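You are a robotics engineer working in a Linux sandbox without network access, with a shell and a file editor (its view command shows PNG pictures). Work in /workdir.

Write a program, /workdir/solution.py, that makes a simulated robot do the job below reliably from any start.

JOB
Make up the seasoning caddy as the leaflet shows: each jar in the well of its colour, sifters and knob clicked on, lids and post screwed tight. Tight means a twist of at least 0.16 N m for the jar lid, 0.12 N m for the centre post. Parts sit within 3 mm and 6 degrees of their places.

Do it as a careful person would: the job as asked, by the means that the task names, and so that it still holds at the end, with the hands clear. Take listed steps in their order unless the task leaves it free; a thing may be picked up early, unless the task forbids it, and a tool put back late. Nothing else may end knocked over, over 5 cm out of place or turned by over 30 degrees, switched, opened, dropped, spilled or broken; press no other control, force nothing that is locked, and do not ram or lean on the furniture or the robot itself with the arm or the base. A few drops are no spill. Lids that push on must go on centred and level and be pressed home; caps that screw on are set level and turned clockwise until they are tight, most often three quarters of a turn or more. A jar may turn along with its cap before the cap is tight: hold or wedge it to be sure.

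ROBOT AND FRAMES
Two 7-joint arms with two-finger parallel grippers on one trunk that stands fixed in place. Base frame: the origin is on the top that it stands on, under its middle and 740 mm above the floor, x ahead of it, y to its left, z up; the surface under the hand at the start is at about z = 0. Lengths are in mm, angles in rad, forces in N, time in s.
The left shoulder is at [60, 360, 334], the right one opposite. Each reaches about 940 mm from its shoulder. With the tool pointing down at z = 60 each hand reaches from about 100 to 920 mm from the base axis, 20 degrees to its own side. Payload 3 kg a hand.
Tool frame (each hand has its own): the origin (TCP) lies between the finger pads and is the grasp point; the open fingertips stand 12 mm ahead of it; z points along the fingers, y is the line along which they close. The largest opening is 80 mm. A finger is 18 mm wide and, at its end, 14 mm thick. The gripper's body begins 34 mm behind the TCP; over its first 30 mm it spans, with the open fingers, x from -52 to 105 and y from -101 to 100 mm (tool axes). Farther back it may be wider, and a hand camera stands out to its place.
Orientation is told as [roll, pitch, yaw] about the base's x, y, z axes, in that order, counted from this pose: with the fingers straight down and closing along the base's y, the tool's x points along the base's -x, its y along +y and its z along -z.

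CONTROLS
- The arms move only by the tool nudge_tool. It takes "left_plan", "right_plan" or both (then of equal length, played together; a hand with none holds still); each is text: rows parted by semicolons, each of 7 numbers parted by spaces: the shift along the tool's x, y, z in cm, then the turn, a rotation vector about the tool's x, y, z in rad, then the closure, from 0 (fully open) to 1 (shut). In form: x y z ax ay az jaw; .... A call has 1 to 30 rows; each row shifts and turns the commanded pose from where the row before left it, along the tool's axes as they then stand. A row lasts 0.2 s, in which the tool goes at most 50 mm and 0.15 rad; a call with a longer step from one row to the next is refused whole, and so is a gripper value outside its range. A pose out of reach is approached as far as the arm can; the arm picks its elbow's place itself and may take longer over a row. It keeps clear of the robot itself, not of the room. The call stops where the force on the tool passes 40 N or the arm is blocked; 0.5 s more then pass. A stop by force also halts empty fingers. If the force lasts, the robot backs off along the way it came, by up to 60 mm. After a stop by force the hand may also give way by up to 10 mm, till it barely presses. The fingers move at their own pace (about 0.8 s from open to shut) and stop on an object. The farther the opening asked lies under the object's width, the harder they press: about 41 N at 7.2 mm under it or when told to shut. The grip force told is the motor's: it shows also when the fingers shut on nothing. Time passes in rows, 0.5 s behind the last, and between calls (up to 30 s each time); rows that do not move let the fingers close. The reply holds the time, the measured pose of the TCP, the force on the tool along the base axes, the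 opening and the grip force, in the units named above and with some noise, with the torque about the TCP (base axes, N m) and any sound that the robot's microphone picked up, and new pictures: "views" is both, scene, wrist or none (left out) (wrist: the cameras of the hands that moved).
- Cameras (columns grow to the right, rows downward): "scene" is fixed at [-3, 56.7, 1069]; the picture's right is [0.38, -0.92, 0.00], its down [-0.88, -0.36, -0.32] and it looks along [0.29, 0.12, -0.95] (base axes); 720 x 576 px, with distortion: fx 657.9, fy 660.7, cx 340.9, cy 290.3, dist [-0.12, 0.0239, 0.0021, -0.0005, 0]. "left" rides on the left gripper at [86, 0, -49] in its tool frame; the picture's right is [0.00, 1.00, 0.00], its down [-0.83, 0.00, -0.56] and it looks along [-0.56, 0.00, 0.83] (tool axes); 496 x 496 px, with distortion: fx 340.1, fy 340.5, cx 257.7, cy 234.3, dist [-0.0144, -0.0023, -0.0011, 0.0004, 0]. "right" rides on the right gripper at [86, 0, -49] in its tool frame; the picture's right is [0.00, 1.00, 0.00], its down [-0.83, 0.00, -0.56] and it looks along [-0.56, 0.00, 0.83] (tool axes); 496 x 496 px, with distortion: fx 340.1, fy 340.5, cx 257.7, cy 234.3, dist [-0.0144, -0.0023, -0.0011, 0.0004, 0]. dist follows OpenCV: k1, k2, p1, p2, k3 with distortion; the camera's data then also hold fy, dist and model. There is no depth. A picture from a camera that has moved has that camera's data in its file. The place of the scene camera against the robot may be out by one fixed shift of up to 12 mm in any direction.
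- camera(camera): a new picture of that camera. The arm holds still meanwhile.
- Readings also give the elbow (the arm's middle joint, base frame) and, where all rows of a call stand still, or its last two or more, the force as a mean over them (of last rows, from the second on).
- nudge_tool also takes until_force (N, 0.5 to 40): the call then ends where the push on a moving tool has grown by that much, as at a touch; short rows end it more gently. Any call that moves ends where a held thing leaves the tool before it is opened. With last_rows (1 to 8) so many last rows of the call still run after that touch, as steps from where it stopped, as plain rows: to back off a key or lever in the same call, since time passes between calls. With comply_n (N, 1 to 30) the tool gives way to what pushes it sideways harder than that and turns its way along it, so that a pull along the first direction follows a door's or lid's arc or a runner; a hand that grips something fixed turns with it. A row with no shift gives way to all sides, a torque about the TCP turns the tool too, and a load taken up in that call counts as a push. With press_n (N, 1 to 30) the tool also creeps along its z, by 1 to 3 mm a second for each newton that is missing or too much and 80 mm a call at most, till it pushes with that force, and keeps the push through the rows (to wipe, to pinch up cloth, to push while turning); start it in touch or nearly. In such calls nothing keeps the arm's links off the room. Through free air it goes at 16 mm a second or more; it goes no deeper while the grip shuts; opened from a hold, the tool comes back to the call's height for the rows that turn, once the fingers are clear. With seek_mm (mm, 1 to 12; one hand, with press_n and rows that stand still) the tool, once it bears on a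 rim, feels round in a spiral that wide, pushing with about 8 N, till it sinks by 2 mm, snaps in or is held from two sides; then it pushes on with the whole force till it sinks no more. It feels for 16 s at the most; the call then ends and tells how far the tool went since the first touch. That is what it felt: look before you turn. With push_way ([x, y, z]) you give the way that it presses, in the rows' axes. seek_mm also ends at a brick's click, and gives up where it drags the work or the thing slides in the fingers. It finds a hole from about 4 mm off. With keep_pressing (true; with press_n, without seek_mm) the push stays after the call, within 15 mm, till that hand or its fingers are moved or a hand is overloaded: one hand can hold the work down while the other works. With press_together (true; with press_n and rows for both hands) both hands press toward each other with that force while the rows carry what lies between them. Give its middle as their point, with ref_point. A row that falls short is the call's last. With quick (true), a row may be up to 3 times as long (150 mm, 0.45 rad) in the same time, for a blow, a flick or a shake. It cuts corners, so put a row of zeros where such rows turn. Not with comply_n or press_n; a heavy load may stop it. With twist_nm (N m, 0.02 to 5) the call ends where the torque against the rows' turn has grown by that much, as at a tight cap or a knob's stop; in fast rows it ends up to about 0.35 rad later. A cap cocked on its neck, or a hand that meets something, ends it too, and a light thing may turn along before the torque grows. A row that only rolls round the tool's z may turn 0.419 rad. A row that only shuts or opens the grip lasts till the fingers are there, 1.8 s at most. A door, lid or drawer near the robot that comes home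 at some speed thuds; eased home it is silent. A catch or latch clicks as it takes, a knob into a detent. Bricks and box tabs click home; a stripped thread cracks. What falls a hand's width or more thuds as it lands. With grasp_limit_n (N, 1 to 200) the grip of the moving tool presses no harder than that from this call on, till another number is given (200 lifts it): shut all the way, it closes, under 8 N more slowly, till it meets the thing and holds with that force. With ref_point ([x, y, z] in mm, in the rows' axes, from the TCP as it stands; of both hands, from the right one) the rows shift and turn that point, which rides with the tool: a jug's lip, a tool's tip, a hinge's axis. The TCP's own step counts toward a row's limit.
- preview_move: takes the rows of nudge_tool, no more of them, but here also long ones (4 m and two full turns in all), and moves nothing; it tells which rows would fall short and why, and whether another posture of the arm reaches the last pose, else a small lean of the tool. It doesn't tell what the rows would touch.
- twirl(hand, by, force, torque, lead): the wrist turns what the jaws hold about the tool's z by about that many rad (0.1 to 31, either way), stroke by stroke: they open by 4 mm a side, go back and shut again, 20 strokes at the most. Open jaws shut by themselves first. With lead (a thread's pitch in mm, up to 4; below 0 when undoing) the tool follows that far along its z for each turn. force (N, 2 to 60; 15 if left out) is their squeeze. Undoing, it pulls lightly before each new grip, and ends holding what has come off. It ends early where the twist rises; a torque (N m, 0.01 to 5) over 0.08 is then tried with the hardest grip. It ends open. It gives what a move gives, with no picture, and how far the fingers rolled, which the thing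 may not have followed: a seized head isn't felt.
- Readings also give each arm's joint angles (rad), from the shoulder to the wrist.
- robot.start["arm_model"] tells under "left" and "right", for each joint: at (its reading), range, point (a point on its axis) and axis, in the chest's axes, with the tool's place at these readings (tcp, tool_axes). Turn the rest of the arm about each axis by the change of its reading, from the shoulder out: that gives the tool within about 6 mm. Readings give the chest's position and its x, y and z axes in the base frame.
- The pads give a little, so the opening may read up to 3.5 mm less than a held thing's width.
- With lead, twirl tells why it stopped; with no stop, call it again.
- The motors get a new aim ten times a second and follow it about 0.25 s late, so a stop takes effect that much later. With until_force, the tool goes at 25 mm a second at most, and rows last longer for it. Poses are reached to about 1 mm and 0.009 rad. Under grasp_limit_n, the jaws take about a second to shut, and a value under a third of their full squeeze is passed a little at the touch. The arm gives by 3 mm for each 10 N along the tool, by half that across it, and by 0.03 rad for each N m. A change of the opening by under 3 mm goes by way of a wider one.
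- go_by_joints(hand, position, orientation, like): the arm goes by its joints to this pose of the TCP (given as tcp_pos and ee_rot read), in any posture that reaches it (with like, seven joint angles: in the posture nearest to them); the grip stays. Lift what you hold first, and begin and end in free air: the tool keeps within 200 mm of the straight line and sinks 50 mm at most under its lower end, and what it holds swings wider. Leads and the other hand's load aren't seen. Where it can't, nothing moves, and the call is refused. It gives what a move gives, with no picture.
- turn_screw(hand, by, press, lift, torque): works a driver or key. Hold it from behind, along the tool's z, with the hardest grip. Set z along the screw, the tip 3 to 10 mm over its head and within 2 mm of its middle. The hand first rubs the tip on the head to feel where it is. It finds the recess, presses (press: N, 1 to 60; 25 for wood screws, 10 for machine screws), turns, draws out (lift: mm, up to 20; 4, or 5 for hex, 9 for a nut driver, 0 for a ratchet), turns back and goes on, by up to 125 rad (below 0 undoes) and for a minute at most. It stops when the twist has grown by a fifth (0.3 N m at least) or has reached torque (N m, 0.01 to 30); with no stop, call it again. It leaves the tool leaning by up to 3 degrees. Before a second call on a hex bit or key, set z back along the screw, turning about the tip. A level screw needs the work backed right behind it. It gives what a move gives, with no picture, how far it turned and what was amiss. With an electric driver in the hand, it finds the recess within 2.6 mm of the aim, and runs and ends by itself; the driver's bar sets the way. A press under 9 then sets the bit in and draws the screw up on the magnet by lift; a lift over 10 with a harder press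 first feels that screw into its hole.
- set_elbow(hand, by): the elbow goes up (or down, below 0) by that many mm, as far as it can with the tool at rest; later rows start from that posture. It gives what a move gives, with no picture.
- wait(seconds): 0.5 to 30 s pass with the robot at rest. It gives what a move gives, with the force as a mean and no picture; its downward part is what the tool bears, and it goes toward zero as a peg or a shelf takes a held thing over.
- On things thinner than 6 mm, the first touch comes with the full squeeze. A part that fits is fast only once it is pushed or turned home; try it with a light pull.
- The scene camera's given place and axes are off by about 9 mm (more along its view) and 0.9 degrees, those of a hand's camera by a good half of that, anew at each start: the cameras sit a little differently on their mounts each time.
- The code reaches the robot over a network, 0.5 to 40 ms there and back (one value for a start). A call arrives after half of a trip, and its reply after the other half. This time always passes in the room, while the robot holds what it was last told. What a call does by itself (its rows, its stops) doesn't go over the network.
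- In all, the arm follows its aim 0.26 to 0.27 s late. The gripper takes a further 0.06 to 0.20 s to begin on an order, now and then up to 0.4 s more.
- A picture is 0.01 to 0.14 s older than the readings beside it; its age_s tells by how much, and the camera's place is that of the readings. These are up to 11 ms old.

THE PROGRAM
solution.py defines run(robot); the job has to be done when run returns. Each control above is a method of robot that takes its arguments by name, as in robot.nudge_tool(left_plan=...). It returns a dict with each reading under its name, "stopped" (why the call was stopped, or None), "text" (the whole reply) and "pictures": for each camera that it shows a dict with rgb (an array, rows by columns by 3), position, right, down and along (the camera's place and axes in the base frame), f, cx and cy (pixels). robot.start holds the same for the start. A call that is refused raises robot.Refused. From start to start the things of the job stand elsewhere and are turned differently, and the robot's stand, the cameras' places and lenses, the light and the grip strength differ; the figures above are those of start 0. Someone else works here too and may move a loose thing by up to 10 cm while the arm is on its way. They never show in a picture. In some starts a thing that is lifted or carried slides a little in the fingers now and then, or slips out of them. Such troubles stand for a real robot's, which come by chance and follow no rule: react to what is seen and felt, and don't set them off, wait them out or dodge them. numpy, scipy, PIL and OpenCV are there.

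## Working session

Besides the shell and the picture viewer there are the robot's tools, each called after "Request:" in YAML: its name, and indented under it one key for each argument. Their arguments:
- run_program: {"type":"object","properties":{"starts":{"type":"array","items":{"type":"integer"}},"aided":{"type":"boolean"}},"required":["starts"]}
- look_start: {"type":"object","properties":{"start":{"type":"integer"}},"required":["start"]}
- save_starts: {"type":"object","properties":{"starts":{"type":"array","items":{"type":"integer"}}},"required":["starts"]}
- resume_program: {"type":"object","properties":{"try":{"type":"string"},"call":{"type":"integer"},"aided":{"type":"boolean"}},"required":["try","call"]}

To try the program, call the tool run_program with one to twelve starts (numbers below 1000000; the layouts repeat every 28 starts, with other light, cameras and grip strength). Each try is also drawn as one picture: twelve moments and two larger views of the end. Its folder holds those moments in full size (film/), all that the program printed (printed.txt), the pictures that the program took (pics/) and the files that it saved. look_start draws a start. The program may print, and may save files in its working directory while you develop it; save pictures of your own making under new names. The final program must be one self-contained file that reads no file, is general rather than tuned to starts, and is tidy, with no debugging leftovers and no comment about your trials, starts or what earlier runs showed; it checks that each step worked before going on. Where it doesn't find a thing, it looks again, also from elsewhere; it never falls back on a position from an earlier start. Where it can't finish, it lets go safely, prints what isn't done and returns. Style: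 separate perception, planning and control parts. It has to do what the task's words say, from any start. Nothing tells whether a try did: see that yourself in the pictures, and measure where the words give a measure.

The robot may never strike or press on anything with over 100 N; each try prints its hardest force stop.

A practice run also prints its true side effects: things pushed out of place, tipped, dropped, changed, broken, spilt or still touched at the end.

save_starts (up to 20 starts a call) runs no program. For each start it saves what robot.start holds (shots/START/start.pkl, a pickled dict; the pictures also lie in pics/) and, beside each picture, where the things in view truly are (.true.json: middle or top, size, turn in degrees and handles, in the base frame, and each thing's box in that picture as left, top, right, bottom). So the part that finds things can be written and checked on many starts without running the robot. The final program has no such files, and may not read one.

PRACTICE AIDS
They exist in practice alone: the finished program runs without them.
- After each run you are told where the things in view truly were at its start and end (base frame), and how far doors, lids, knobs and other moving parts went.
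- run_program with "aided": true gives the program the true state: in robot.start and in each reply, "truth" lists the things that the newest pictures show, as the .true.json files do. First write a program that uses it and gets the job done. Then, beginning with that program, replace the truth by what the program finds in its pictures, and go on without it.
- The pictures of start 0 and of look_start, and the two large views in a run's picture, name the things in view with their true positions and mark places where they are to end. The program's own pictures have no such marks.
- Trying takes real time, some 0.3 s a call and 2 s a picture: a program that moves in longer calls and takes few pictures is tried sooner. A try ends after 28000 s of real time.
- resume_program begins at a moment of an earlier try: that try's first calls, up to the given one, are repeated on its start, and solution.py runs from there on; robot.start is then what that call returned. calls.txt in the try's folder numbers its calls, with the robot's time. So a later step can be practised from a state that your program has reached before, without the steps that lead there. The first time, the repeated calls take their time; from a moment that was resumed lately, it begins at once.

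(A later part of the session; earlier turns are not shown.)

```bash
cd /workdir; cat src/s6_skills.py
```

```text
# ======================================================================================================
# Control: travelling and looking
# ======================================================================================================

CRUISE, BLIND_CRUISE = 120.0, 300.0         # how high the hand and its load travel, after and before the survey
SEARCH_ORDER = [colour + " jar" for colour in COLOURS] + ["post", "knob", "lid", "sifter"]


class Missing(Trouble):
    """A part is not where it was believed to be."""

    def __init__(self, part):
        super().__init__(f"the {part.name} is not where it was")
        self.part = part


class Dropped(Trouble):
    """A part has left the fingers about this place."""

    def __init__(self, part, spot):
        super().__init__(f"the {part.name} slipped out of the fingers")
        self.spot = spot


@dataclass(eq=False)
class Load:
    """A part in a hand; poses are in the tool frame."""
    hand: str
    part: Part
    pose: np.ndarray
    looks_like: np.ndarray      # its pose as the hand's camera made it out
    last_felt: np.ndarray       # where (base frame) the fingers last felt it
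    sag: float = 0.0            # how much lower it may hang than it seems to

    @property
    def grasp(self):
        tool = inverse(self.pose)
        return Grasp(tool[2, 3], np.arctan2(-tool[0, 2], -tool[2, 2]))

    def balls(self):
        return carry_balls(self.pose, self.part.shape.balls)


class Scout:
    """Moves the arms through the room, one at a time, and finds things with their cameras."""

    def __init__(self, robot):
        self.rig, self.rng = Rig(robot), np.random.default_rng(0)
        self.scene = Scene(np.concatenate([self.rig.balls(hand) for hand in HANDS]), self.rng)
        self.planner = Planner(self.scene, self.rig.joints)
        pictures = robot.start["pictures"]
        self.cameras = {hand: Camera(inverse(self.rig.tool(hand)) @ given_pose(pictures[hand])) for hand in HANDS}
        self.survey_views = [self.view(hand, pictures[hand]) for hand in HANDS]
        self.cruise, self.parked, self.load = BLIND_CRUISE, set(), None

    def view(self, hand, picture=None):
        """A picture of a hand's camera, with what the robot itself and the leaflets hide in it."""
        view = View(picture or self.rig.picture(hand), self.cameras[hand])
        fingers = self.rig.balls(hand)[-2 * len(FINGER_BALLS):] + [0, 0, 0, 2]
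        links = ARMS[hand].balls(self.rig.joints(hand))[0][LINK_OF_BALL < 4]
        view.fixed_depth = view.depth_with(np.concatenate([
            fingers, links, self.rig.balls(other_hand(hand)), balls_at(STAND[::3], 10),
            balls_at(self.scene.leaflets, 8)]))
        return view

    def check_load(self):
        load = self.load
        here = self.rig.tool(load.hand)[:3, 3]
        if not self.rig.holds(load.hand):
            raise Dropped(load.part, (load.last_felt + here) / 2)
        load.last_felt = here

    def travel(self, hand, goals):
        """Takes an arm to the first of these postures that it finds a way to; returns that one's index."""
        self.parked.discard(hand)
        load = self.load if self.load and self.load.hand == hand else None
        room, refused = self.planner.room(hand, other_joints=self.rig.joints(other_hand(hand))), []
        for index, goal in [*enumerate(goals[:4])] * 2:
            way = Route(room, self.rig.joints(hand), goal, self.rig.opening(hand), load and load.balls(),
                        self.cruise, refused, self.rng).find()
            for joints in way:
                try:
                    self.rig.glide(hand, joints)
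                except Refusal:
                    refused.append(joints)
                    break
                if load:
                    self.check_load()
                if joints is way[-1]:
                    return index
        self.planner.barred[hand] += list(goals[:4])
        raise Trouble(f"there is no way for the {hand} arm")

    def park(self, hand):
        if hand not in self.parked:
            self.travel(hand, plan_rest(Room(hand, self.scene.points(), self.scene.walls, None)))
            self.parked.add(hand)
            self.planner.rest[hand] = self.rig.joints(hand)

    def go(self, hand, goals):
        self.park(other_hand(hand))
        return self.travel(hand, goals)

    def look(self, target, distances, hands=HANDS, unlike=(), **manner):
        """A view of a place from the first distance that allows one, unlike the given views; or None."""
        eyes = [view.pose[:3, 3] for view in unlike]
        for distance in distances:
            plans = {hand: plan_look(self.planner.room(hand), self.cameras[hand].mount, np.asarray(target, float),
                                     distance, self.rig.joints(hand), self.rig.opening(hand), eyes, **manner)
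                     for hand in hands}
            for hand in sorted(filter(plans.get, hands), key=lambda h: plans[h][0][0] + (h in self.parked)):
                try:
                    self.go(hand, [joints for _, joints in plans[hand]])
                    return self.view(hand)
                except Trouble:
                    continue
        return None

    def look_around(self, target, distances, count, hands=HANDS):
        """Views of a place from several sides."""
        views = []
        for _ in range(count):
            views += filter(None, [self.look(target, distances, hands, views)])
        return views

    def scan(self, rows, distance, first_y):
        """Views of the whole table from above; each hand works outwards as far as it sees the table go on."""
        views = []
        for hand, side in zip(HANDS, (1, -1)):
            for step in range(5):
                y = first_y + side * 250 * (step + (side > 0))
                _, left, right = self.scene.table.extent()
                if step and not right + 100 < y < left - 30:
                    break
                for x in rows[::(-1) ** step]:
                    views += filter(None, [self.look([x, y, 0], [distance], [hand], floor=self.cruise, steep=2.5)])
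                self.scene.map_table(self.survey_views + views)
        self.survey_views += views
        return views

    def survey(self):
        """Maps the table, finds the parts and learns how the cameras sit."""
        for hand, side in (("right", -1), ("left", 1)):
            self.park(other_hand(hand))
            tools = shift([360, side * 330, 430]) @ rot_z(side * np.array([1.2, 1.0, 1.4])) @ TOOL_DOWN
            costs, postures = self.planner.room(hand).best_postures(tools)
            self.go(hand, postures[np.isfinite(costs)])
            self.survey_views.append(self.view(hand))
            self.scene.map_table(self.survey_views)
        self.scan((450, 170), 470, 0)
        views = self.survey_views
        align_cameras(views, list(self.cameras.values()))
        self.scene.map_table(views)
        self.scene.map_leaflets(views)
        if not self.scene.find_caddy(views) and not self.scene.find_caddy(self.scan((310,), 400, -125)):
            raise Trouble("the caddy is nowhere to be seen")
        for name in SEARCH_ORDER:
            self.scene.find(name, views)
        self.scene.map_clutter(views)
        self.cruise = CRUISE
        self.parked.clear()
        close = [view for hand in HANDS[::-1] for view in self.look_around(self.scene.caddy.middle, (220, 300, 400), 3, [hand])]
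        self.scene.calibrate(views + close, list(self.cameras.values()))
        self.park("right")

    def search(self, name, around):
        """Looks for a lacking part near a place, from more and more sides, then all over the table."""
        if around is not None:
            views = []
            for distances in ((280, 360), (280, 360), (340, 420), (420, 500)):
                views += filter(None, [self.look([*around[:2], 20], distances, unlike=views)])
                if len(views) > 1 and self.scene.find(name, views, around, 60 * len(views)):
                    return
        for rows, first_y in (((330, 90), -125), ((540, 250), -60)):
            if self.scene.find(name, self.scan(rows, 400, first_y)):
                return
        raise Trouble(f"a {name} is nowhere to be seen")

    def find_caddy_again(self, reach):
        for distances in ((260, 340, 420), (400, 480)):
            views = self.look_around(self.scene.caddy.middle, distances, 2)
            if views and self.scene.refind_caddy(views, reach):
                return
        raise Trouble("the caddy is not where it was")


# ======================================================================================================
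# Control: handling the parts
# ======================================================================================================

class Fit(NamedTuple):
    """How a kind of part goes on.  Heights count from its final place."""
    entry: float                # where it meets what it goes on
    push: float                 # the force that it gets
    rest: float = 0.0           # where a threaded part rests before it is turned
    pitch: float = 0.0
    twist: float = 0.0          # the torque (N m) that it gets


FITS = {"jar": Fit(18.0, 6), "sifter": Fit(6.5, 14), "knob": Fit(11.0, 16),
        "lid": Fit(18.6, 5, rest=5.0, pitch=4.0, twist=0.42), "post": Fit(12.0, 5, rest=3.0, pitch=1.0, twist=0.32)}


class Fitter(Scout):
    """Picks parts up and fits them."""

    def reach_for(self, part, hold):
        """Brings the open fingers round a part; returns its pose, turned to suit the grasp."""
        hand, before, stood = hold.hand, part.pose, part.stands
        self.go(hand, [hold.approach])
        self.rig.set_opening(hand, OPENING[part.kind])
        if not self.scene.confirm(part, self.view(hand)):
            raise Missing(part)
        motion = part.pose @ inverse(before)
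        tool = clear_of_floor(motion @ hold.tool, part)
        if angle_between(tool, hold.tool) > 0.13 or length((tool - hold.tool)[:3, 3]) > 12 or stood > part.stands:
            raise Trouble(f"the {part.name} lies otherwise than it seemed from afar")
        legs = [(tool @ shift(-UP * back), pace) for back, pace in ((APPROACH - 8, 4), (6, 5), (0, 2))]
        try:
            if not self.rig.sweep(hand, legs, until_force=5):
                self.rig.trim(hand, tool, 1.0)
            elif self.rig.distance(hand, tool) < 3:
                self.rig.trim(hand, self.rig.tool(hand) @ shift(-1.5 * UP))
            else:
                raise Trouble(f"the fingers met something on their way to the {part.name}")
        except Trouble:
            part.sights = []
            self.planner.barred[hand].append(hold.joints)
            self.rig.sweep(hand, [(tool @ shift(-UP * APPROACH), 8)])
            raise
        return motion @ hold.pose

    def grip(self, hand, part):
        self.rig.set_opening(hand, 0)
        if not self.rig.grips(hand, part.kind):
            self.let_go(hand, part.kind)
            raise Missing(part)

    def let_go(self, hand, kind):
        self.rig.set_opening(hand, OPENING[kind])
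        self.rig.slide(hand, -APPROACH * self.rig.tool(hand)[:3, 2])

    def take_up(self, hand, part, pose):
        """Notes a gripped part as the load: the pads have squared it up and centred it between them."""
        tool = self.rig.tool(hand)
        pose = inverse(tool) @ pose
        pose = turned_onto(pose[:3, 1], np.array([0, 1, 0])) @ pose
        pose[1, 3] = 0
        self.scene.parts = [other for other in self.scene.parts if other is not part]
        self.load = Load(hand, part, pose, held_pose(part.name, pose, self.view(hand), tool), tool[:3, 3])

    def pick(self, part, hold):
        pose = self.reach_for(part, hold)
        self.grip(hold.hand, part)
        self.take_up(hold.hand, part, pose)
        for offset in hold.exit:
            self.rig.slide(hold.hand, offset)
        self.check_load()

    def view_past_load(self):
        """A view from the loaded hand; it also shows whether the load has slid in the fingers."""
        load = self.load
        self.check_load()
        view, tool = self.view(load.hand), self.rig.tool(load.hand)
        seen = held_pose(load.part.name, load.looks_like, view, tool)
        slide = seen @ inverse(load.looks_like)
        cloud = place(load.pose, load.part.shape.cloud)
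        if length(place(slide, cloud) - cloud).max() > 1.5:
            load.pose, load.looks_like = slide @ load.pose, seen
        view.fixed_depth = view.depth_with(carry_balls(tool, load.balls()))
        return view

    def load_offset(self, pose):
        """From a pose to where the load is."""
        return (self.rig.tool(self.load.hand) @ self.load.pose - pose)[:3, 3]

    def lower(self, pose, entry, force):
        """Lowers the load till it bears with a force, gently from `entry` above a pose on."""
        load = self.load
        tool, early = pose @ inverse(load.pose), 22 if load.part.shape.height > 50 else 8
        self.rig.trim(load.hand, shift(UP * (entry + early + load.sag)) @ tool)
        near, beyond = (shift(UP * height) @ tool for height in (entry + 3, -9))
        self.rig.sweep(load.hand, [(near, 4), (beyond, max(1.2, (entry + 12) / 16))], until_force=force)
        self.check_load()

    def leave_load(self, pose, base=None):
        part, self.load = self.load.part, None
        part.pose, part.base, part.sights = pose, base, []
        self.scene.parts.append(part)

    def set_down(self, holds=()):
        """Stands the load on a free spot of the table."""
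        load = self.load
        holds = holds or sorted(self.planner.table_holds(load.hand, load.part, [load.grasp]), key=lambda h: h.cost)
        if not holds:
            raise Trouble(f"there is no room to put the {load.part.name} down")
        pose = holds[self.go(load.hand, [hold.hover for hold in holds])].pose
        self.view_past_load()
        self.lower(pose, 4, 4)
        height = self.load_offset(pose)[2]
        if height > load.sag + 7:
            load.sag = height
            self.scene.clutter = np.r_[self.scene.clutter, place(pose, grid([-20, 20], [-20, 20], [10]))]
            self.rig.slide(load.hand, HOVER * UP)
            raise Trouble(f"the {load.part.name} met something above the table")
        self.leave_load(pose)
        self.let_go(load.hand, load.part.kind)

    def turn_over(self):
        """Hands a load that is held by its foot over to the other hand."""
        load = self.load
        giver, taker, part = load.hand, other_hand(load.hand), load.part
        giving, taking = self.planner.handover(giver, part.name, inverse(load.pose))
        self.go(giver, [giving])
        self.rig.set_opening(taker, OPENING[part.kind])
        self.travel(taker, [taking])
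        self.view_past_load()
        pose = self.rig.tool(giver) @ load.pose @ rot_z(np.pi / 2)
        tool = pose @ grasps_of(part.name, "fitting")[0].tool
        if not self.rig.sweep(taker, [(tool @ shift(-UP * 50), 5), (tool, 4)], until_force=5):
            self.rig.set_opening(taker, 0)
        if not self.rig.grips(taker, part.kind):
            self.let_go(taker, part.kind)
            raise Trouble(f"the {taker} hand could not take the {part.name}")
        self.let_go(giver, part.kind)
        self.take_up(taker, part, pose)

    def sight_seat(self, seat):
        """Checks the seat's place, and the load's, from above the seat."""
        view, scene = self.view_past_load(), self.scene
        if not scene.confirm(seat.base, view):
            if not scene.refind_caddy([view], 12):
                raise Missing(seat.base)
            scene.confirm(seat.base, view)

    def insert(self, pose):
        """Pushes the load into a pose, feeling for the way in if it bears on a rim.  Returns its pose, if it is in."""
        hand, fit = self.load.hand, FITS[self.load.part.kind]
        clicks = self.load.part.kind in ("sifter", "knob")

        def is_in():
            clicked = any("snap" in sound for sound in self.rig.sounds)
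            return clicks and clicked or self.load_offset(pose)[2] < (1.5 if clicks else 3.5)

        self.rig.sounds.clear()
        self.lower(pose, fit.entry - fit.rest, fit.push)
        if is_in():
            return pose
        self.rig.press(hand, max(fit.push, 10), seek_mm=4)
        self.check_load()
        return shift(self.load_offset(pose) * [1, 1, 0]) @ pose if is_in() else None

    def mount(self, seat, holds):
        """Brings the load to its seat, fits it there and lets go."""
        hand, part, fit = self.load.hand, self.load.part, FITS[self.load.part.kind]
        offsets = [inverse(seat.pose) @ hold.pose @ shift(UP * fit.rest) for hold in holds]
        chosen = self.go(hand, [hold.hover for hold in holds])
        for _ in range(2):
            self.sight_seat(seat)
            aim = seat.pose @ offsets[chosen]
            tool = aim @ inverse(self.load.pose)
            if lean(inverse(holds[chosen].tool) @ tool) > 0.12 or not self.rig.grips(hand, part.kind):
                raise Trouble(f"the {part.name} has shifted in the fingers")
            pose = self.insert(aim)
            if pose is not None:
                self.leave_load(pose, seat.base)
                part.turned, part.slack = 0.0, fit.pitch > 0
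                return self.screw(hand, part) if part.slack else self.let_go(hand, part.kind)
            self.rig.slide(hand, UP * max(HOVER - fit.rest - self.load_offset(aim)[2], 10), 6)
        raise Trouble(f"the {part.name} does not go on")

    def grip_anew(self, hand, part, way):
        """Opens the fingers, turns as far as can be about a part on its thread, and grips it again."""
        angle = self.planner.free_turn(hand, part, way)
        self.rig.set_opening(hand, OPENING[part.kind] + 5)
        self.rig.roll(hand, -way * angle)
        yaw = angles_of(self.rig.tool(hand))[2]
        self.rig.trim(hand, shift(part.pose[:3, 3]) @ rot_z(yaw) @ grasps_of(part.name, "fitting")[0].tool, 0.8)
        self.rig.set_opening(hand, 0)
        if not self.rig.grips(hand, part.kind):
            raise Missing(part)

    def stroke(self, hand, part, angle, pace, **options):
        """Turns a part on its thread by up to this angle, clockwise if below 0.  Tells whether the twist rose."""
        way, fit = np.sign(angle), FITS[part.kind]
        if self.planner.free_turn(hand, part, way) < min(abs(angle), 0.5):
            self.grip_anew(hand, part, -way)
        angle, before = way * min(abs(angle), self.planner.free_turn(hand, part, way)), self.rig.tool(hand)
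        stopped = abs(angle) > 0.15 and self.rig.turn(hand, part.middle, angle, pace, **options)
        made = -way * angle_between(before, self.rig.tool(hand))
        if not stopped and abs(made) < 0.1:
            self.planner.barred[hand].append(self.rig.joints(hand))
            raise Trouble(f"the {hand} hand has no room to turn the {part.name}")
        sunk = np.clip(np.array([part.turned, part.turned + made]) * fit.pitch / TURN, 0, fit.rest)
        part.pose, part.turned = shift(UP * (sunk[0] - sunk[1])) @ part.pose, part.turned + made
        return stopped

    def screw(self, hand, part):
        """Turns a gripped part clockwise, briskly at first and slowly at the end, till it is tight; then lets go."""
        fit, resisted = FITS[part.kind], False
        full = fit.rest / fit.pitch * TURN
        try:
            while part.slack and part.turned < 2 * full:
                if not resisted and part.turned < full - 1.4:
                    resisted = self.stroke(hand, part, part.turned - full + 1, 0.1, twist_nm=fit.twist / 2, press_n=4)
                elif not self.stroke(hand, part, -0.45, 0.015, twist_nm=fit.twist, press_n=4):
                    resisted = False
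                elif part.turned > 0.6 * full:
                    part.slack = False
                else:
                    break
            if part.slack:
                self.take_off(hand, part)
                raise Trouble(f"the {part.name} did not sit right on its thread")
        finally:
            if not self.load:
                self.let_go(hand, part.kind)

    def take_off(self, hand, part):
        """Unscrews a gripped part and lifts it; it is the load again if it has come free."""
        part.turned = min(part.turned, 1.2 * FITS[part.kind].rest / FITS[part.kind].pitch * TURN)
        while part.turned > -0.8:
            self.stroke(hand, part, max(part.turned, 0) + 1.2, 0.1)
        tool = self.rig.tool(hand)
        if self.rig.slide(hand, HOVER * UP, 3, until_force=6):
            self.rig.sweep(hand, [(tool, 3)], until_force=8)
        else:
            part.base, part.slack = None, False
            self.take_up(hand, part, shift(HOVER * UP + part.pose[:3, 3]) @ rot_z(angles_of(tool)[2]))

    def tighten(self, part):
        """Takes hold of a part that was left slack on its thread, and screws it on."""
        hold = cheapest([hold for hand in HANDS for hold in self.planner.picks(hand, part, "fitting", part.stack())])
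        if not hold:
            raise Trouble(f"the slack {part.name} is out of reach")
        self.reach_for(part, hold)
        self.grip(hold.hand, part)
        self.screw(hold.hand, part)

    def move_caddy(self, jar, hold, motions):
        """Drags the caddy over the table by a jar in its well."""
        hand = hold.hand
        self.reach_for(jar, hold)
        self.grip(hand, jar)
        start = self.rig.tool(hand)
        tools = np.concatenate([[start], shift(2 * UP) @ motions @ start])
        try:
            self.rig.sweep(hand, [(tool, 10.5) for tool in tools[1:]])
        finally:
            moved = self.rig.tool(hand) @ inverse(start) @ self.scene.caddy.pose
            yaw = np.arctan2(moved[1, 0], moved[0, 0])
            self.scene.move(self.scene.caddy, shift(moved[:3, 3] * [1, 1, 0]) @ rot_z(yaw))
            self.let_go(hand, "jar")
        self.find_caddy_again(24)
```

```bash
cd /workdir; cat src/s7_job.py; cat dev/tail.py dev/hooks.py dev/dry.py dev/re.py dev/pv.py dryall.sh lg.sh mk.sh; cat /tmp/a.py
```

```text
# ======================================================================================================
# The job
# ======================================================================================================

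STEPS = ("jar", "sifter", "lid", "post", "knob")        # the leaflet's order
PATIENCE = 12                                           # setbacks that one of these steps may have


class Job(Fitter):
    """Makes up the caddy, and recovers from what goes wrong on the way."""

    def __init__(self, robot):
        super().__init__(robot)
        self.last_seen = {}         # where a part of some name went missing

    def carry_out(self, move):
        self.pick(move.part, move.pick)
        if move.seat:
            self.mount(move.seat, move.puts)
        elif move.puts:
            self.set_down(move.puts)
        else:
            self.turn_over()
            self.set_down()

    def advance(self, kind):
        """Makes one move towards filling the seats for a kind of part."""
        scene, planner = self.scene, self.planner
        seats = scene.open_seats(kind)
        if scene.slack_parts():
            return self.tighten(scene.slack_parts()[0])
        puts = {key: holds for key in product(HANDS, seats) if (holds := planner.seat_holds(*key))}
        in_reach = {seat for _, seat in puts}
        middle_beyond = beyond_reach(scene.caddy.middle) > 0 and not any(
            planner.seat_holds(hand, seats_for("post", scene.parts)[0]) for hand in HANDS)
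        last_handle = kind == "lid" and len(in_reach) == 1 and (len(seats) > 1 or middle_beyond)
        if last_handle and (turn := planner.caddy_move(seats)):
            return self.move_caddy(*turn)
        for name in {seat.name for seat in in_reach}:
            if not scene.loose(name) or name in self.last_seen:
                return self.search(name, self.last_seen.pop(name, None))
        if move := planner.next_move(puts):
            return self.carry_out(move)
        if len(in_reach) < len(seats) and (turn := planner.caddy_move([s for s in seats if s not in in_reach])):
            return self.move_caddy(*turn)
        raise Trouble(f"no {kind} can be brought to its place")

    def recover(self, trouble):
        """Frees the hands after a setback, and looks for what has gone missing."""
        if self.load:
            hand, part = self.load.hand, self.load.part
            self.rig.wait()
            try:
                self.check_load()
                self.set_down()
            except Dropped as drop:
                self.last_seen[part.name], self.load = drop.spot, None
                self.rig.set_opening(hand, OPENING[part.kind])
        if isinstance(trouble, Missing):
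            part = trouble.part
            if self.scene.caddy in part.stack():
                self.find_caddy_again(108)
            else:
                self.scene.parts.remove(part)
                self.last_seen[part.name] = part.middle

    def fit_all(self, kind):
        setbacks, trouble = 0, None
        for _ in range(40):
            try:
                if trouble:
                    self.recover(trouble)
                    trouble = None
                if not self.scene.open_seats(kind) and not self.scene.slack_parts():
                    return
                self.advance(kind)
            except Trouble as setback:
                print(f"Setback: {setback}")
                setbacks, trouble = setbacks + 1, trouble or setback
                if setbacks > PATIENCE:
                    break
        raise Trouble(f"the {kind} step was given up")

    def withdraw(self):
        """Puts down what is held and takes both hands clear."""
        for action in [self.set_down] * bool(self.load) + [partial(self.park, hand) for hand in HANDS]:
            try:
                action()
            except Trouble as trouble:
                print(f"While withdrawing: {trouble}")

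    def report(self):
        mounted = [part.name for part in self.scene.parts if part.base and not part.slack]
        undone = [f"{NEEDED[name] - mounted.count(name)} x {name}" for name in SEARCH_ORDER
                  if mounted.count(name) < NEEDED[name]]
        print("Not fitted: " + ", ".join(undone) if undone else "The caddy is made up.")


def run(robot):
    job = Job(robot)
    try:
        job.survey()
        for kind in STEPS:
            job.fit_all(kind)
    except Trouble as trouble:
        print(f"Stopped: {trouble}")
    finally:
        job.withdraw()
        job.report()


# ---------------------------------------------------------------- development only
import pickle, time, traceback, os, sys
np.set_printoptions(precision=1, suppress=True, linewidth=200)
CFG = {}
exec(open('/workdir/dev/cfg.py').read(), CFG)
_LOG, _REC, _CHECK, _TRUTH, _N = open('log.txt', 'w'), [], [], {}, [0]
_NAME = {'paprika jar': 'red jar', 'turmeric jar': 'yellow jar', 'oregano jar': 'green jar', 'garlic jar': 'purple jar',
         'pepper jar': 'blue jar', 'sifter': 'sifter', 'jar lid': 'lid', 'centre post': 'post', 'carrying knob': 'knob',
         'caddy base': 'caddy'}
_LAST = {'truth': [], 'job': None, 'time': 0}
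def log(*a):
    print(*a, file=_LOG, flush=True)
def vs_truth(name, pose):
    mid = place(pose, UP[None] * SHAPES[name].height / 2)[0]
    c = [t for t in _LAST['truth'] if _NAME.get(t['name']) == name]
    if not c:
        return ''
    t = min(c, key=lambda t: length(mid - t['centre']))
    return f"err {mid - t['centre']} tilt {np.degrees(lean(pose)):.0f}:{t['tilt']}"
_call0 = Rig._call
def _call(self, control, **k):
    t = time.process_time() - _LAST.get('cpu', 0)
    try:
        r = _call0(self, control, **k)
    except Trouble as e:
        _N[0] += 1
        log(f'  #{_N[0]} {control} {e}'[:300], np.round(k.get('like', 0), 2).tolist())
        _REC.append((control, k, None))
        raise
    _N[0] += 1
    _LAST['cpu'] = time.process_time()
    if 'truth' in r:
        _LAST['truth'] = r['truth']
    _REC.append((control, k, {**r, 'pictures': {h: {a: b for a, b in p.items() if a != 'rgb'} for h, p in (r.get('pictures') or {}).items()}}))
    h = k.get('hand') or k.get('camera') or ('left' if 'left_plan' in k else 'right')
    if control == 'camera':
        log(f'  #{_N[0]} camera {h} cpu {t:.1f}')
    else:
        s = self.state
        opt = {a: b for a, b in k.items() if a not in ('left_plan', 'right_plan', 'hand', 'position', 'orientation', 'like')}
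        rows = k.get(h + '_plan', '').count(';') + 1 if control == 'nudge_tool' else ''
        extra = [l.replace('the force on the tool ', 'force ').replace(' by as much as was asked', '')[:90] for l in r['text'].split('\n') if not l.startswith(('time', 'left_', 'right_', 'chest', 'pictures', 'truth', 'head pan', 'stops so far')) and 'joints allow' not in l and l.strip()]
        log(f"  #{_N[0]} {s['time']} {control[:5]}{rows} {h[0]} {opt or ''} p={s[h + '_tcp_pos']} e={np.round(s[h + '_ee_rot'], 2).tolist()} F={s[h + '_contact_force']} T={s[h + '_torque']} op={s[h + '_opening']} cpu {t:.1f}", *extra)
    return r
Rig._call = _call
def _wrap(cls, name, before=None, after=None):
    f = getattr(cls, name) if cls else globals()[name]
    def g(*a, **k):
        if before:
            m = before(*a, **k)
            if m: log(m)
        r = f(*a, **k)
        if after:
            m = after(r, *a, **k)
            if m: log(m)
        return r
    setattr(cls, name, g) if cls else globals().__setitem__(name, g)
_grades = []
_wrap(None, 'grade', after=lambda r, *a, **k: _grades.append(round(float(r), 2)))
def _state(job):
    s = job.scene
    return dict(call=_N[0], parts=[(p.name, p.pose, s.parts.index(p.base) if p.base else None) for p in s.parts], leaflets=np.float32(s.leaflets),
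                clutter=np.float32(s.clutter), walls=s.walls, near_walls=s.near_walls, cams={h: (c.mount, c.error, c.cast) for h, c in job.cameras.items()},
                parked=set(job.parked), rest=dict(job.planner.rest), jaw=dict(job.rig.jaw), joints={h: job.rig.joints(h) for h in HANDS})
def restore(job, st, sums):
    s = job.scene
    s.parts = [Part(n, p) for n, p, _ in st['parts']]
    for p, (_, _, b) in zip(s.parts, st['parts']):
        p.base = None if b is None else s.parts[b]
    s.leaflets, s.clutter, s.walls, s.near_walls = st['leaflets'], st['clutter'], st['walls'], st['near_walls']
    s.table.sums = sums
    s.floor = s.table.heights()
    for h, c in job.cameras.items():
        c.mount, c.error, c.cast = st['cams'][h]
    job.parked, job.planner.rest, job.cruise = set(st['parked']), dict(st['rest']), CRUISE
def _check(job, kind):
    _CHECK.append(_state(job))
    return f'ADVANCE {kind} at call {_N[0]}'
_wrap(Job, 'advance', before=_check)
exec(open('/workdir/dev/hooks.py').read())
_run0 = run
_init0 = Job.__init__
def _init(self, robot):
    _LAST['job'] = self
    _init0(self, robot)
Job.__init__ = _init
def run(robot):
    _LAST['truth'] = robot.start.get('truth', [])
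    start0 = robot.start
    if CFG.get('resume'):
        folder, call = CFG['resume']
        old = pickle.load(open(f'/workdir/runs/{folder}/rec.pkl', 'rb'))
        st = [c for c in old['check'] if c['call'] == call][-1]
        _N[0] = call
        robot.start = {**robot.start, 'pictures': pickle.load(open('/workdir/shots/0/start.pkl', 'rb'))['pictures']}
        def survey(job):
            restore(job, st, old['sums'])
            job.survey_views = []
        Job.survey = survey
    try:
        CFG['main'](globals(), robot) if CFG.get('main') else _run0(robot)
    except Exception:
        traceback.print_exc(limit=-4, file=sys.stdout)
        traceback.print_exc(file=_LOG)
    finally:
        job = _LAST['job']
        _CHECK.append(_state(job))
        pickle.dump(dict(rec=_REC, check=_CHECK, sums=np.float32(job.scene.table.sums),
                         start={**start0, 'pictures': {h: {a: b for a, b in p.items() if a != 'rgb'} for h, p in (start0.get('pictures') or {}).items()}}), open('rec.pkl', 'wb'))
        _LOG.close()
        print('t', job.rig.state['time'], 'calls', _N[0], 'cpu', round(time.process_time()))
_wrap(Scene, 'confirm', before=lambda s, p, v: _grades.clear() or _LAST.__setitem__('before', p.middle),
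      after=lambda r, s, p, v: f"CONFIRM {p.name} {r} grades {_grades} moved {p.middle - _LAST['before']} at {p.middle} {vs_truth(p.name, p.pose)}")
_wrap(None, 'held_pose', after=lambda r, name, pose, view, tool: f"HELD {name} grade {_grades[-1]} change {untwist(r @ inverse(pose)) * [1, 1, 1, 57, 57, 57]} given {vs_truth(name, tool @ pose)} seen {vs_truth(name, tool @ r)}")
_wrap(Scene, 'find', after=lambda r, s, name, *a: f"FIND {name} {[p.middle.round().tolist() for p in r]}")
_wrap(Job, 'carry_out', before=lambda j, m: f"MOVE {m.part.name} {m.pick.hand} from {m.part.middle} to {'seat' if m.seat else 'table' if m.puts else 'hand'} {m.puts and m.puts[0].pose[:3, 3]} cost {m.cost:.1f}")
_wrap(Job, 'recover', before=lambda j, t: f"RECOVER {t}")
_wrap(Fitter, 'lower', after=lambda r, s, pose, *a: f"LOWERED to {s.load_offset(pose)}")
_wrap(Fitter, 'stroke', after=lambda r, s, hand, part, *a, **k: f"STROKE {part.name} {r} turned {part.turned:.2f}")
_wrap(Scout, 'survey', after=lambda r, j: print('lacking', {n: j.scene.lacking(n) for n in NEEDED if j.scene.lacking(n)}))
# offline dry run of planner + job on dataset scenes, with an ideal fake robot
import dev.lib as L
from dev.rec import *
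SC=pickle.load(open('/workdir/dev/scenes.pkl','rb'))
import traceback
class Fake:
    class Refused(Exception):pass
    def __init__(s,start):
        s.q={h:np.array(start[h+'_joint angles']) for h in HANDS};s.op={h:80. for h in HANDS};s.t=0;s.turned=0;s.calls=0;s.job=None
        s.start={**start,**s.reply()}
    def reply(s,**k):
        r={'stopped':None,'time':s.t}
        for h in HANDS:
            T=ARMS[h].tool(s.q[h]);r[h+'_tcp_pos']=T[:3,3];r[h+'_ee_rot']=angles_of(T);r[h+'_joint angles']=s.q[h];r[h+'_opening']=s.op[h]
        s.calls+=1
        return {**r,**k}
    def go_by_joints(s,hand,position,orientation,like):
        p=ARMS[hand].follow(np.array(like),[pose_from_reading(position,orientation)]*2)
        if len(p)<2:raise s.Refused('ik')
        s.t+=1+abs(p[-1]-s.q[hand]).max()*1.5;s.q[hand]=p[-1];return s.reply()
    def wait(s,seconds):return s.reply()
    def nudge_tool(s,left_plan=None,right_plan=None,**k):
        h='left' if left_plan else 'right';rows=np.array([r.split() for r in (left_plan or right_plan).split(';')],float)
        assert len(rows)<=30
        for r in rows:
            assert length(r[:3])<=5 and length(r[3:6])<=(0.419 if length(r[3:5])<1e-3 and length(r[:3])<1e-2 else 0.15),r
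            T=ARMS[h].tool(s.q[h])@twist(r[:6]*[10,10,10,1,1,1]);p=ARMS[h].follow(s.q[h],[T]*2)
            if len(p)<2:print('   !! nudge out of reach',h,T[:3,3]);return s.reply()
            s.q[h]=p[-1];s.t+=.2
            s.op[h]=80*(1-r[6]) if r[6]<1 else WIDTH[s.kind]
            if 'twist_nm' in k:
                s.turned+=length(r[3:6])
                if s.turned>(7.7 if s.kind=='lid' else 19):s.turned=0;return s.reply(stopped='twist')
        s.t+=.5
        return s.reply(heard='snap' if 'until_force' in k else None)
class Dummy:
    fixed_depth=None
    def __init__(s,T):s.pose=T
    def depth_with(s,b):return None
def patch():
    Scout.view=lambda s,hand,picture=None:Dummy(s.rig.tool(hand)@s.cameras[hand].mount)
    Scene.confirm=lambda s,p,v:True
    Scene.refind_caddy=lambda s,v,r:True
    L.held_pose=lambda name,pose,view,tool:pose
    def nosearch(s,name,around):raise RuntimeError('search '+name)
    Scout.search=nosearch
def dry(n,verbose=True,edit=None):
    start=pickle.load(open(f'/workdir/shots/{n}/start.pkl','rb'));R=Fake(start);patch()
    job=Job(R);restore(job,*SC[n]);job.cruise=CRUISE
    for p in job.scene.parts:p.sights=[]
    if edit:edit(job)
    job.park('left');job.park('right');out=[]
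    co,mc=job.carry_out,job.move_caddy
    def carry(m):
        R.kind=m.part.kind;t=time.process_time()
        tl=lambda h:'' if not h else f"{np.degrees(np.arccos(min(1,-h.tool[2,2]))):.0f}"
        (out.append if verbose or m.cost>9 or not m.seat else len)(f"{m.part.name.replace(' jar','')}{'*'*(len(m.pick.exit)-1)}:{m.pick.hand[0]}{tl(m.pick)}>{tl(m.puts and m.puts[0])}{'' if m.seat else '(table)' if m.puts else '(hand)'}[{m.cost:.0f}]")
        co(m)
    def caddy(j,h,mo):
        R.kind='jar';e=untwist(inverse(job.scene.caddy.pose)@mo[-1]@job.scene.caddy.pose);out.append(f"CADDY {h.hand[0]} {length(e[:3]):.0f}mm {np.degrees(e[5]):.0f}deg");mc(j,h,mo)
    job.carry_out,job.move_caddy=carry,caddy
    t=time.process_time()
    try:
        for kind in STEPS:job.fit_all(kind)
    except Exception as e:
        traceback.print_exc(limit=-3) if not isinstance(e,Trouble) else print(e)
    job.withdraw();print('==',n,' '.join(out),f'| sim {R.t:.0f} calls {R.calls} cpu {time.process_time()-t:.0f}');job.report()
    return job
if __name__=='__main__':
    L.PATIENCE=2
    for n in map(int,sys.argv[1:]):dry(n,False)
# restore a real run's state at an advance into the dry harness
from dev.dry import *
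def at(folder,call):
    r=rec(folder);st=[c for c in r['check'] if c['call']<=call][-1]
    start=pickle.load(open('/workdir/shots/0/start.pkl','rb'));R=Fake(start)
    R.q={h:np.array(st['joints'][h]) for h in HANDS};R.op={h:60. for h in HANDS};R.start={**start,**R.reply()}
    patch()
    job=Job(R);restore(job,st,r['sums']);job.cruise=CRUISE;job.parked=set(st['parked']);job.planner.rest=dict(st['rest'])
    co=job.carry_out
    def carry(m):R.kind=m.part.kind;print('MOVE',m.part.name,m.pick.hand,round(m.cost,1),len(m.puts));co(m)
    job.carry_out=carry
    return job
# views of a real run, by my call number
from dev.rec import *
class Run:
    def __init__(s,folder):
        s.r=rec(folder);s.folder=folder
        files=sorted([f for f in glob.glob(f'/workdir/runs/{folder}/pics/*.png') if not os.path.basename(f).startswith('000')],key=lambda f:int(os.path.basename(f).split('_')[0]))
        calls=[i+1 for i,(c,k,rep) in enumerate(s.r['rec']) if c=='camera' and rep]
        assert len(files)==len(calls),(len(files),len(calls))
        s.file=dict(zip(calls,files));s.call={int(os.path.basename(f).split('_')[0]):c for c,f in s.file.items()}
        s.cams={h:Camera(*v) for h,v in s.r['check'][-1]['cams'].items()}
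    def state(s,n):return next((rep for c,k,rep in s.r['rec'][:n][::-1] if rep and 'left_tcp_pos' in rep),s.r['start'])
    def hand(s,n):return s.r['rec'][n-1][1]['camera']
    def tool(s,n,h=None):
        h=h or s.hand(n);st=s.state(n);return pose_from_reading(st[h+'_tcp_pos'],st[h+'_ee_rot'])
    def truth(s,n,name):return [t for t in s.r['rec'][n-1][2].get('truth',[]) if NAME.get(t['name'])==name]
    def scene(s,n):
        st=[c for c in s.r['check'] if c['call']<=n][-1];sc=Scene(np.zeros((1,4)),np.random.default_rng(0))
        class J:scene=sc;cameras={}
        restore(J,st,s.r['sums']);return sc
    def view(s,n):
        h=s.hand(n);p=dict(s.r['rec'][n-1][2]['pictures'][h]);p['rgb']=cv2.imread(s.file[n])[...,::-1]
        v=View(p,s.cams[h]);st=s.state(n);o=other_hand(h)
        B=lambda h:np.concatenate([ARMS[h].balls(np.array(st[h+'_joint angles']))[0],carry_balls(s.tool(n,h),hand_balls(st[h+'_opening']))])
        v.fixed_depth=v.depth_with(np.concatenate([B(h)[-2*len(FINGER_BALLS):]+[0,0,0,2],B(o),balls_at(STAND[::3],10)]))
        return v
def overlay(v,parts,half=90,sc=2,gamma=0.55,depth=None,cols=((0,255,0),(255,0,0),(0,255,255))):
    c=np.int32(v.pixels(place(inverse(v.pose),parts[0].middle[None]))[0][0])
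    im=cv2.getRectSubPix(np.uint8(255*(v.rgb/255.)**gamma),(2*half,2*half),(float(c[0])-.5,float(c[1])-.5));im=cv2.resize(im,None,fx=sc,fy=sc,interpolation=cv2.INTER_CUBIC)
    for p,col in zip(parts,cols):
        a,b=visible_edges(p.shape,p.pose,v,v.fixed_depth if depth is None else depth)
        if len(a):
            for u in (v.pixels((a+b)/2)[0]-c+half+.5)*sc-.5:cv2.circle(im,tuple(np.int32(u*16).tolist()),12,col,-1,cv2.LINE_AA,4)
    return im
export OMP_NUM_THREADS=1 OPENBLAS_NUM_THREADS=1; cd /workdir; echo "$@" | tr ' ' '\n' | xargs -P2 -I{} sh -c 'python -m dev.dry {} > /tmp/dry{}.txt 2>&1'; for n in "$@"; do uniq /tmp/dry$n.txt | grep -v "made up\|given up"; done
#!/bin/sh
# lg.sh run from to : log lines between two call numbers
awk -v a=$2 -v b=$3 '{ if ($1 ~ /^#/) n=substr($1,2)+0; if (n>=a && n<=b) print }' /workdir/runs/$1/log.txt | sed 's/ head pan, tilt: [^]]*]//; s/ stops so far: [0-9]*, the hardest at [0-9]* N//; s/cpu 0\.[0-9]//; s/, /,/g; s/-0\.0\([],]\)/0\1/g; s/\([[,]\)0\.0\([],]\)/\10\2/g' | cut -c1-${4:-200}
#!/bin/sh
cd /workdir; cat src/s*.py > solution.py; [ "$1" = dev ] && cat dev/tail.py >> solution.py; python -m py_compile solution.py && wc -l solution.py
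from dev.pv import *
R=Run('022_start1');ims=[];D=[]
def mk(x):
    a,b,c,d=(0,x[0]),(0,x[1]),(x[2],x[3]),(x[4],x[5])
    return turned_shape(("hole",(0,0)),("brown",a,b,c,d,(20,x[6]),(24,x[7]),(27,x[8]),(28.6,x[9]),(29,0)),sharp=[a,b,c,d])
x=np.array([6.8,12.8,6.5,18.8,15.5,19,18.2,15.5,10.5,5.]);SHAPES['knob']=mk(x)
for k in (931,967,920,936,943,955,917,949,908,914,827,993,998):
    n=R.call[k];v=R.view(n);T=R.tool(n);t=R.truth(n,'knob')[0]
    flip=k in(931,967,920,917,908,914)
    Rm=T@TOOL_DOWN if k not in(917,949,908,914,827,920,993,998) else np.eye(4);Rm=Rm.copy();Rm[:3,3]=0
    best=[]
    for a in (0,.2,-.2) if k in(931,967) else(0,):
        p=Part('knob',shift(t['centre'])@Rm@rot_y(a)@rot_x(np.pi*flip)@shift(-UP*14.5))
        best.append((fit_edges({p:[(v,v.fixed_depth)]},{p:np.diag([.3,.3,.3,.05,.05,.05])},reaches=FROM_CLOSE)[p],p))
    D.append((k,v,t,max(best,key=lambda b:b[0])[1]))
def res(x,reach):
    S=mk(x);out=0
    for k,v,t,p in D:
        a,b=visible_edges(S,p.pose,v,v.fixed_depth);_,_,m,w,c=edge_misses(v,a,b,reach)
        out+=(w*c)@np.exp(-(m/(0.4*reach))**2)/w.sum()
    return out
for it,reach in enumerate((8,6,5,4,3,3,3)):
    for i in range(len(x)):
        c=[x+np.eye(len(x))[i]*d*reach/8 for d in(-1,-.5,-.2,0,.2,.5,1)];x=c[np.argmax([res(y,reach) for y in c])]
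    SHAPES['knob']=mk(x)
    S=[fit_edges({p:[(v,v.fixed_depth)]},{p:np.diag([.1,.1,.1,.03,.03,.03])},reaches=(reach,3,2))[p] for k,v,t,p in D]
    print(x,np.round(S,2))
for k,v,t,p in D:
    print(k,p.middle-t['centre'],np.degrees(lean(p.pose)).round(),t['tilt'],end=' | ')
    if len(ims)<8:ims.append(overlay(v,[p],110 if k not in(917,949) else 55,1.7 if k not in(917,949) else 3.4))
sheet(ims,'/tmp/a.jpg',4)
```

```bash
cd /workdir; export OMP_NUM_THREADS=1 OPENBLAS_NUM_THREADS=1
sed -i 's/x=np.array(\[6.8,12.8,6.5,18.8,15.5,19,18.2,15.5,10.5,5.\])/x=np.array([7.7,13.7,5.2,19,13.3,19.1,18.5,15.5,9.5,4.])/; s/,827,993,998):/,827):/; s/for it,reach in enumerate((8,6,5,4,3,3,3))/for it,reach in enumerate((4,3,3,3))/' /tmp/a.py; python /tmp/a.py
```

```text
[ 7.8  13.8   4.7  19.25 13.3  19.1  18.75 15.75  9.    3.5 ] [0.86 0.94 0.92 0.83 0.98 0.68 0.83 0.84 0.84 0.92 0.82]
[ 7.88 13.87  4.51 19.25 13.38 19.1  18.75 15.82  8.62  3.12] [0.9  0.92 0.89 0.81 0.96 0.62 0.79 0.87 0.85 0.88 0.81]
[ 7.88 13.87  4.51 19.25 13.3  19.1  18.82 15.9   8.62  2.75] [0.9  0.95 0.93 0.83 0.98 0.75 0.79 0.87 0.86 0.91 0.81]
[ 7.88 13.87  4.51 19.25 13.3  19.1  18.82 15.97  8.62  2.38] [0.89 0.95 0.92 0.9  0.98 0.72 0.79 0.9  0.88 0.91 0.82]
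931 [-0.63 -0.35 -0.28] 90.0 90 | 967 [ 0.03 -0.16 -1.07] 89.0 89 | 920 [ 0.43 -0.04  0.16] 178.0 178 | 936 [ 0.12 -0.91  0.03] 87.0 90 | 943 [-1.05 -0.38 -0.69] 4.0 0 | 955 [-0.49 -0.24 -0.8 ] 1.0 0 | 917 [ 0.04 -0.36 -0.09] 179.0 180 | 949 [-1.37  0.29 -0.79] 1.0 0 | 908 [-0.15  0.45 -0.38] 180.0 180 | 914 [ 0.32  0.2  -0.27] 179.0 180 | 827 [-0.01 -0.4  -0.21] 1.0 0 | 
```

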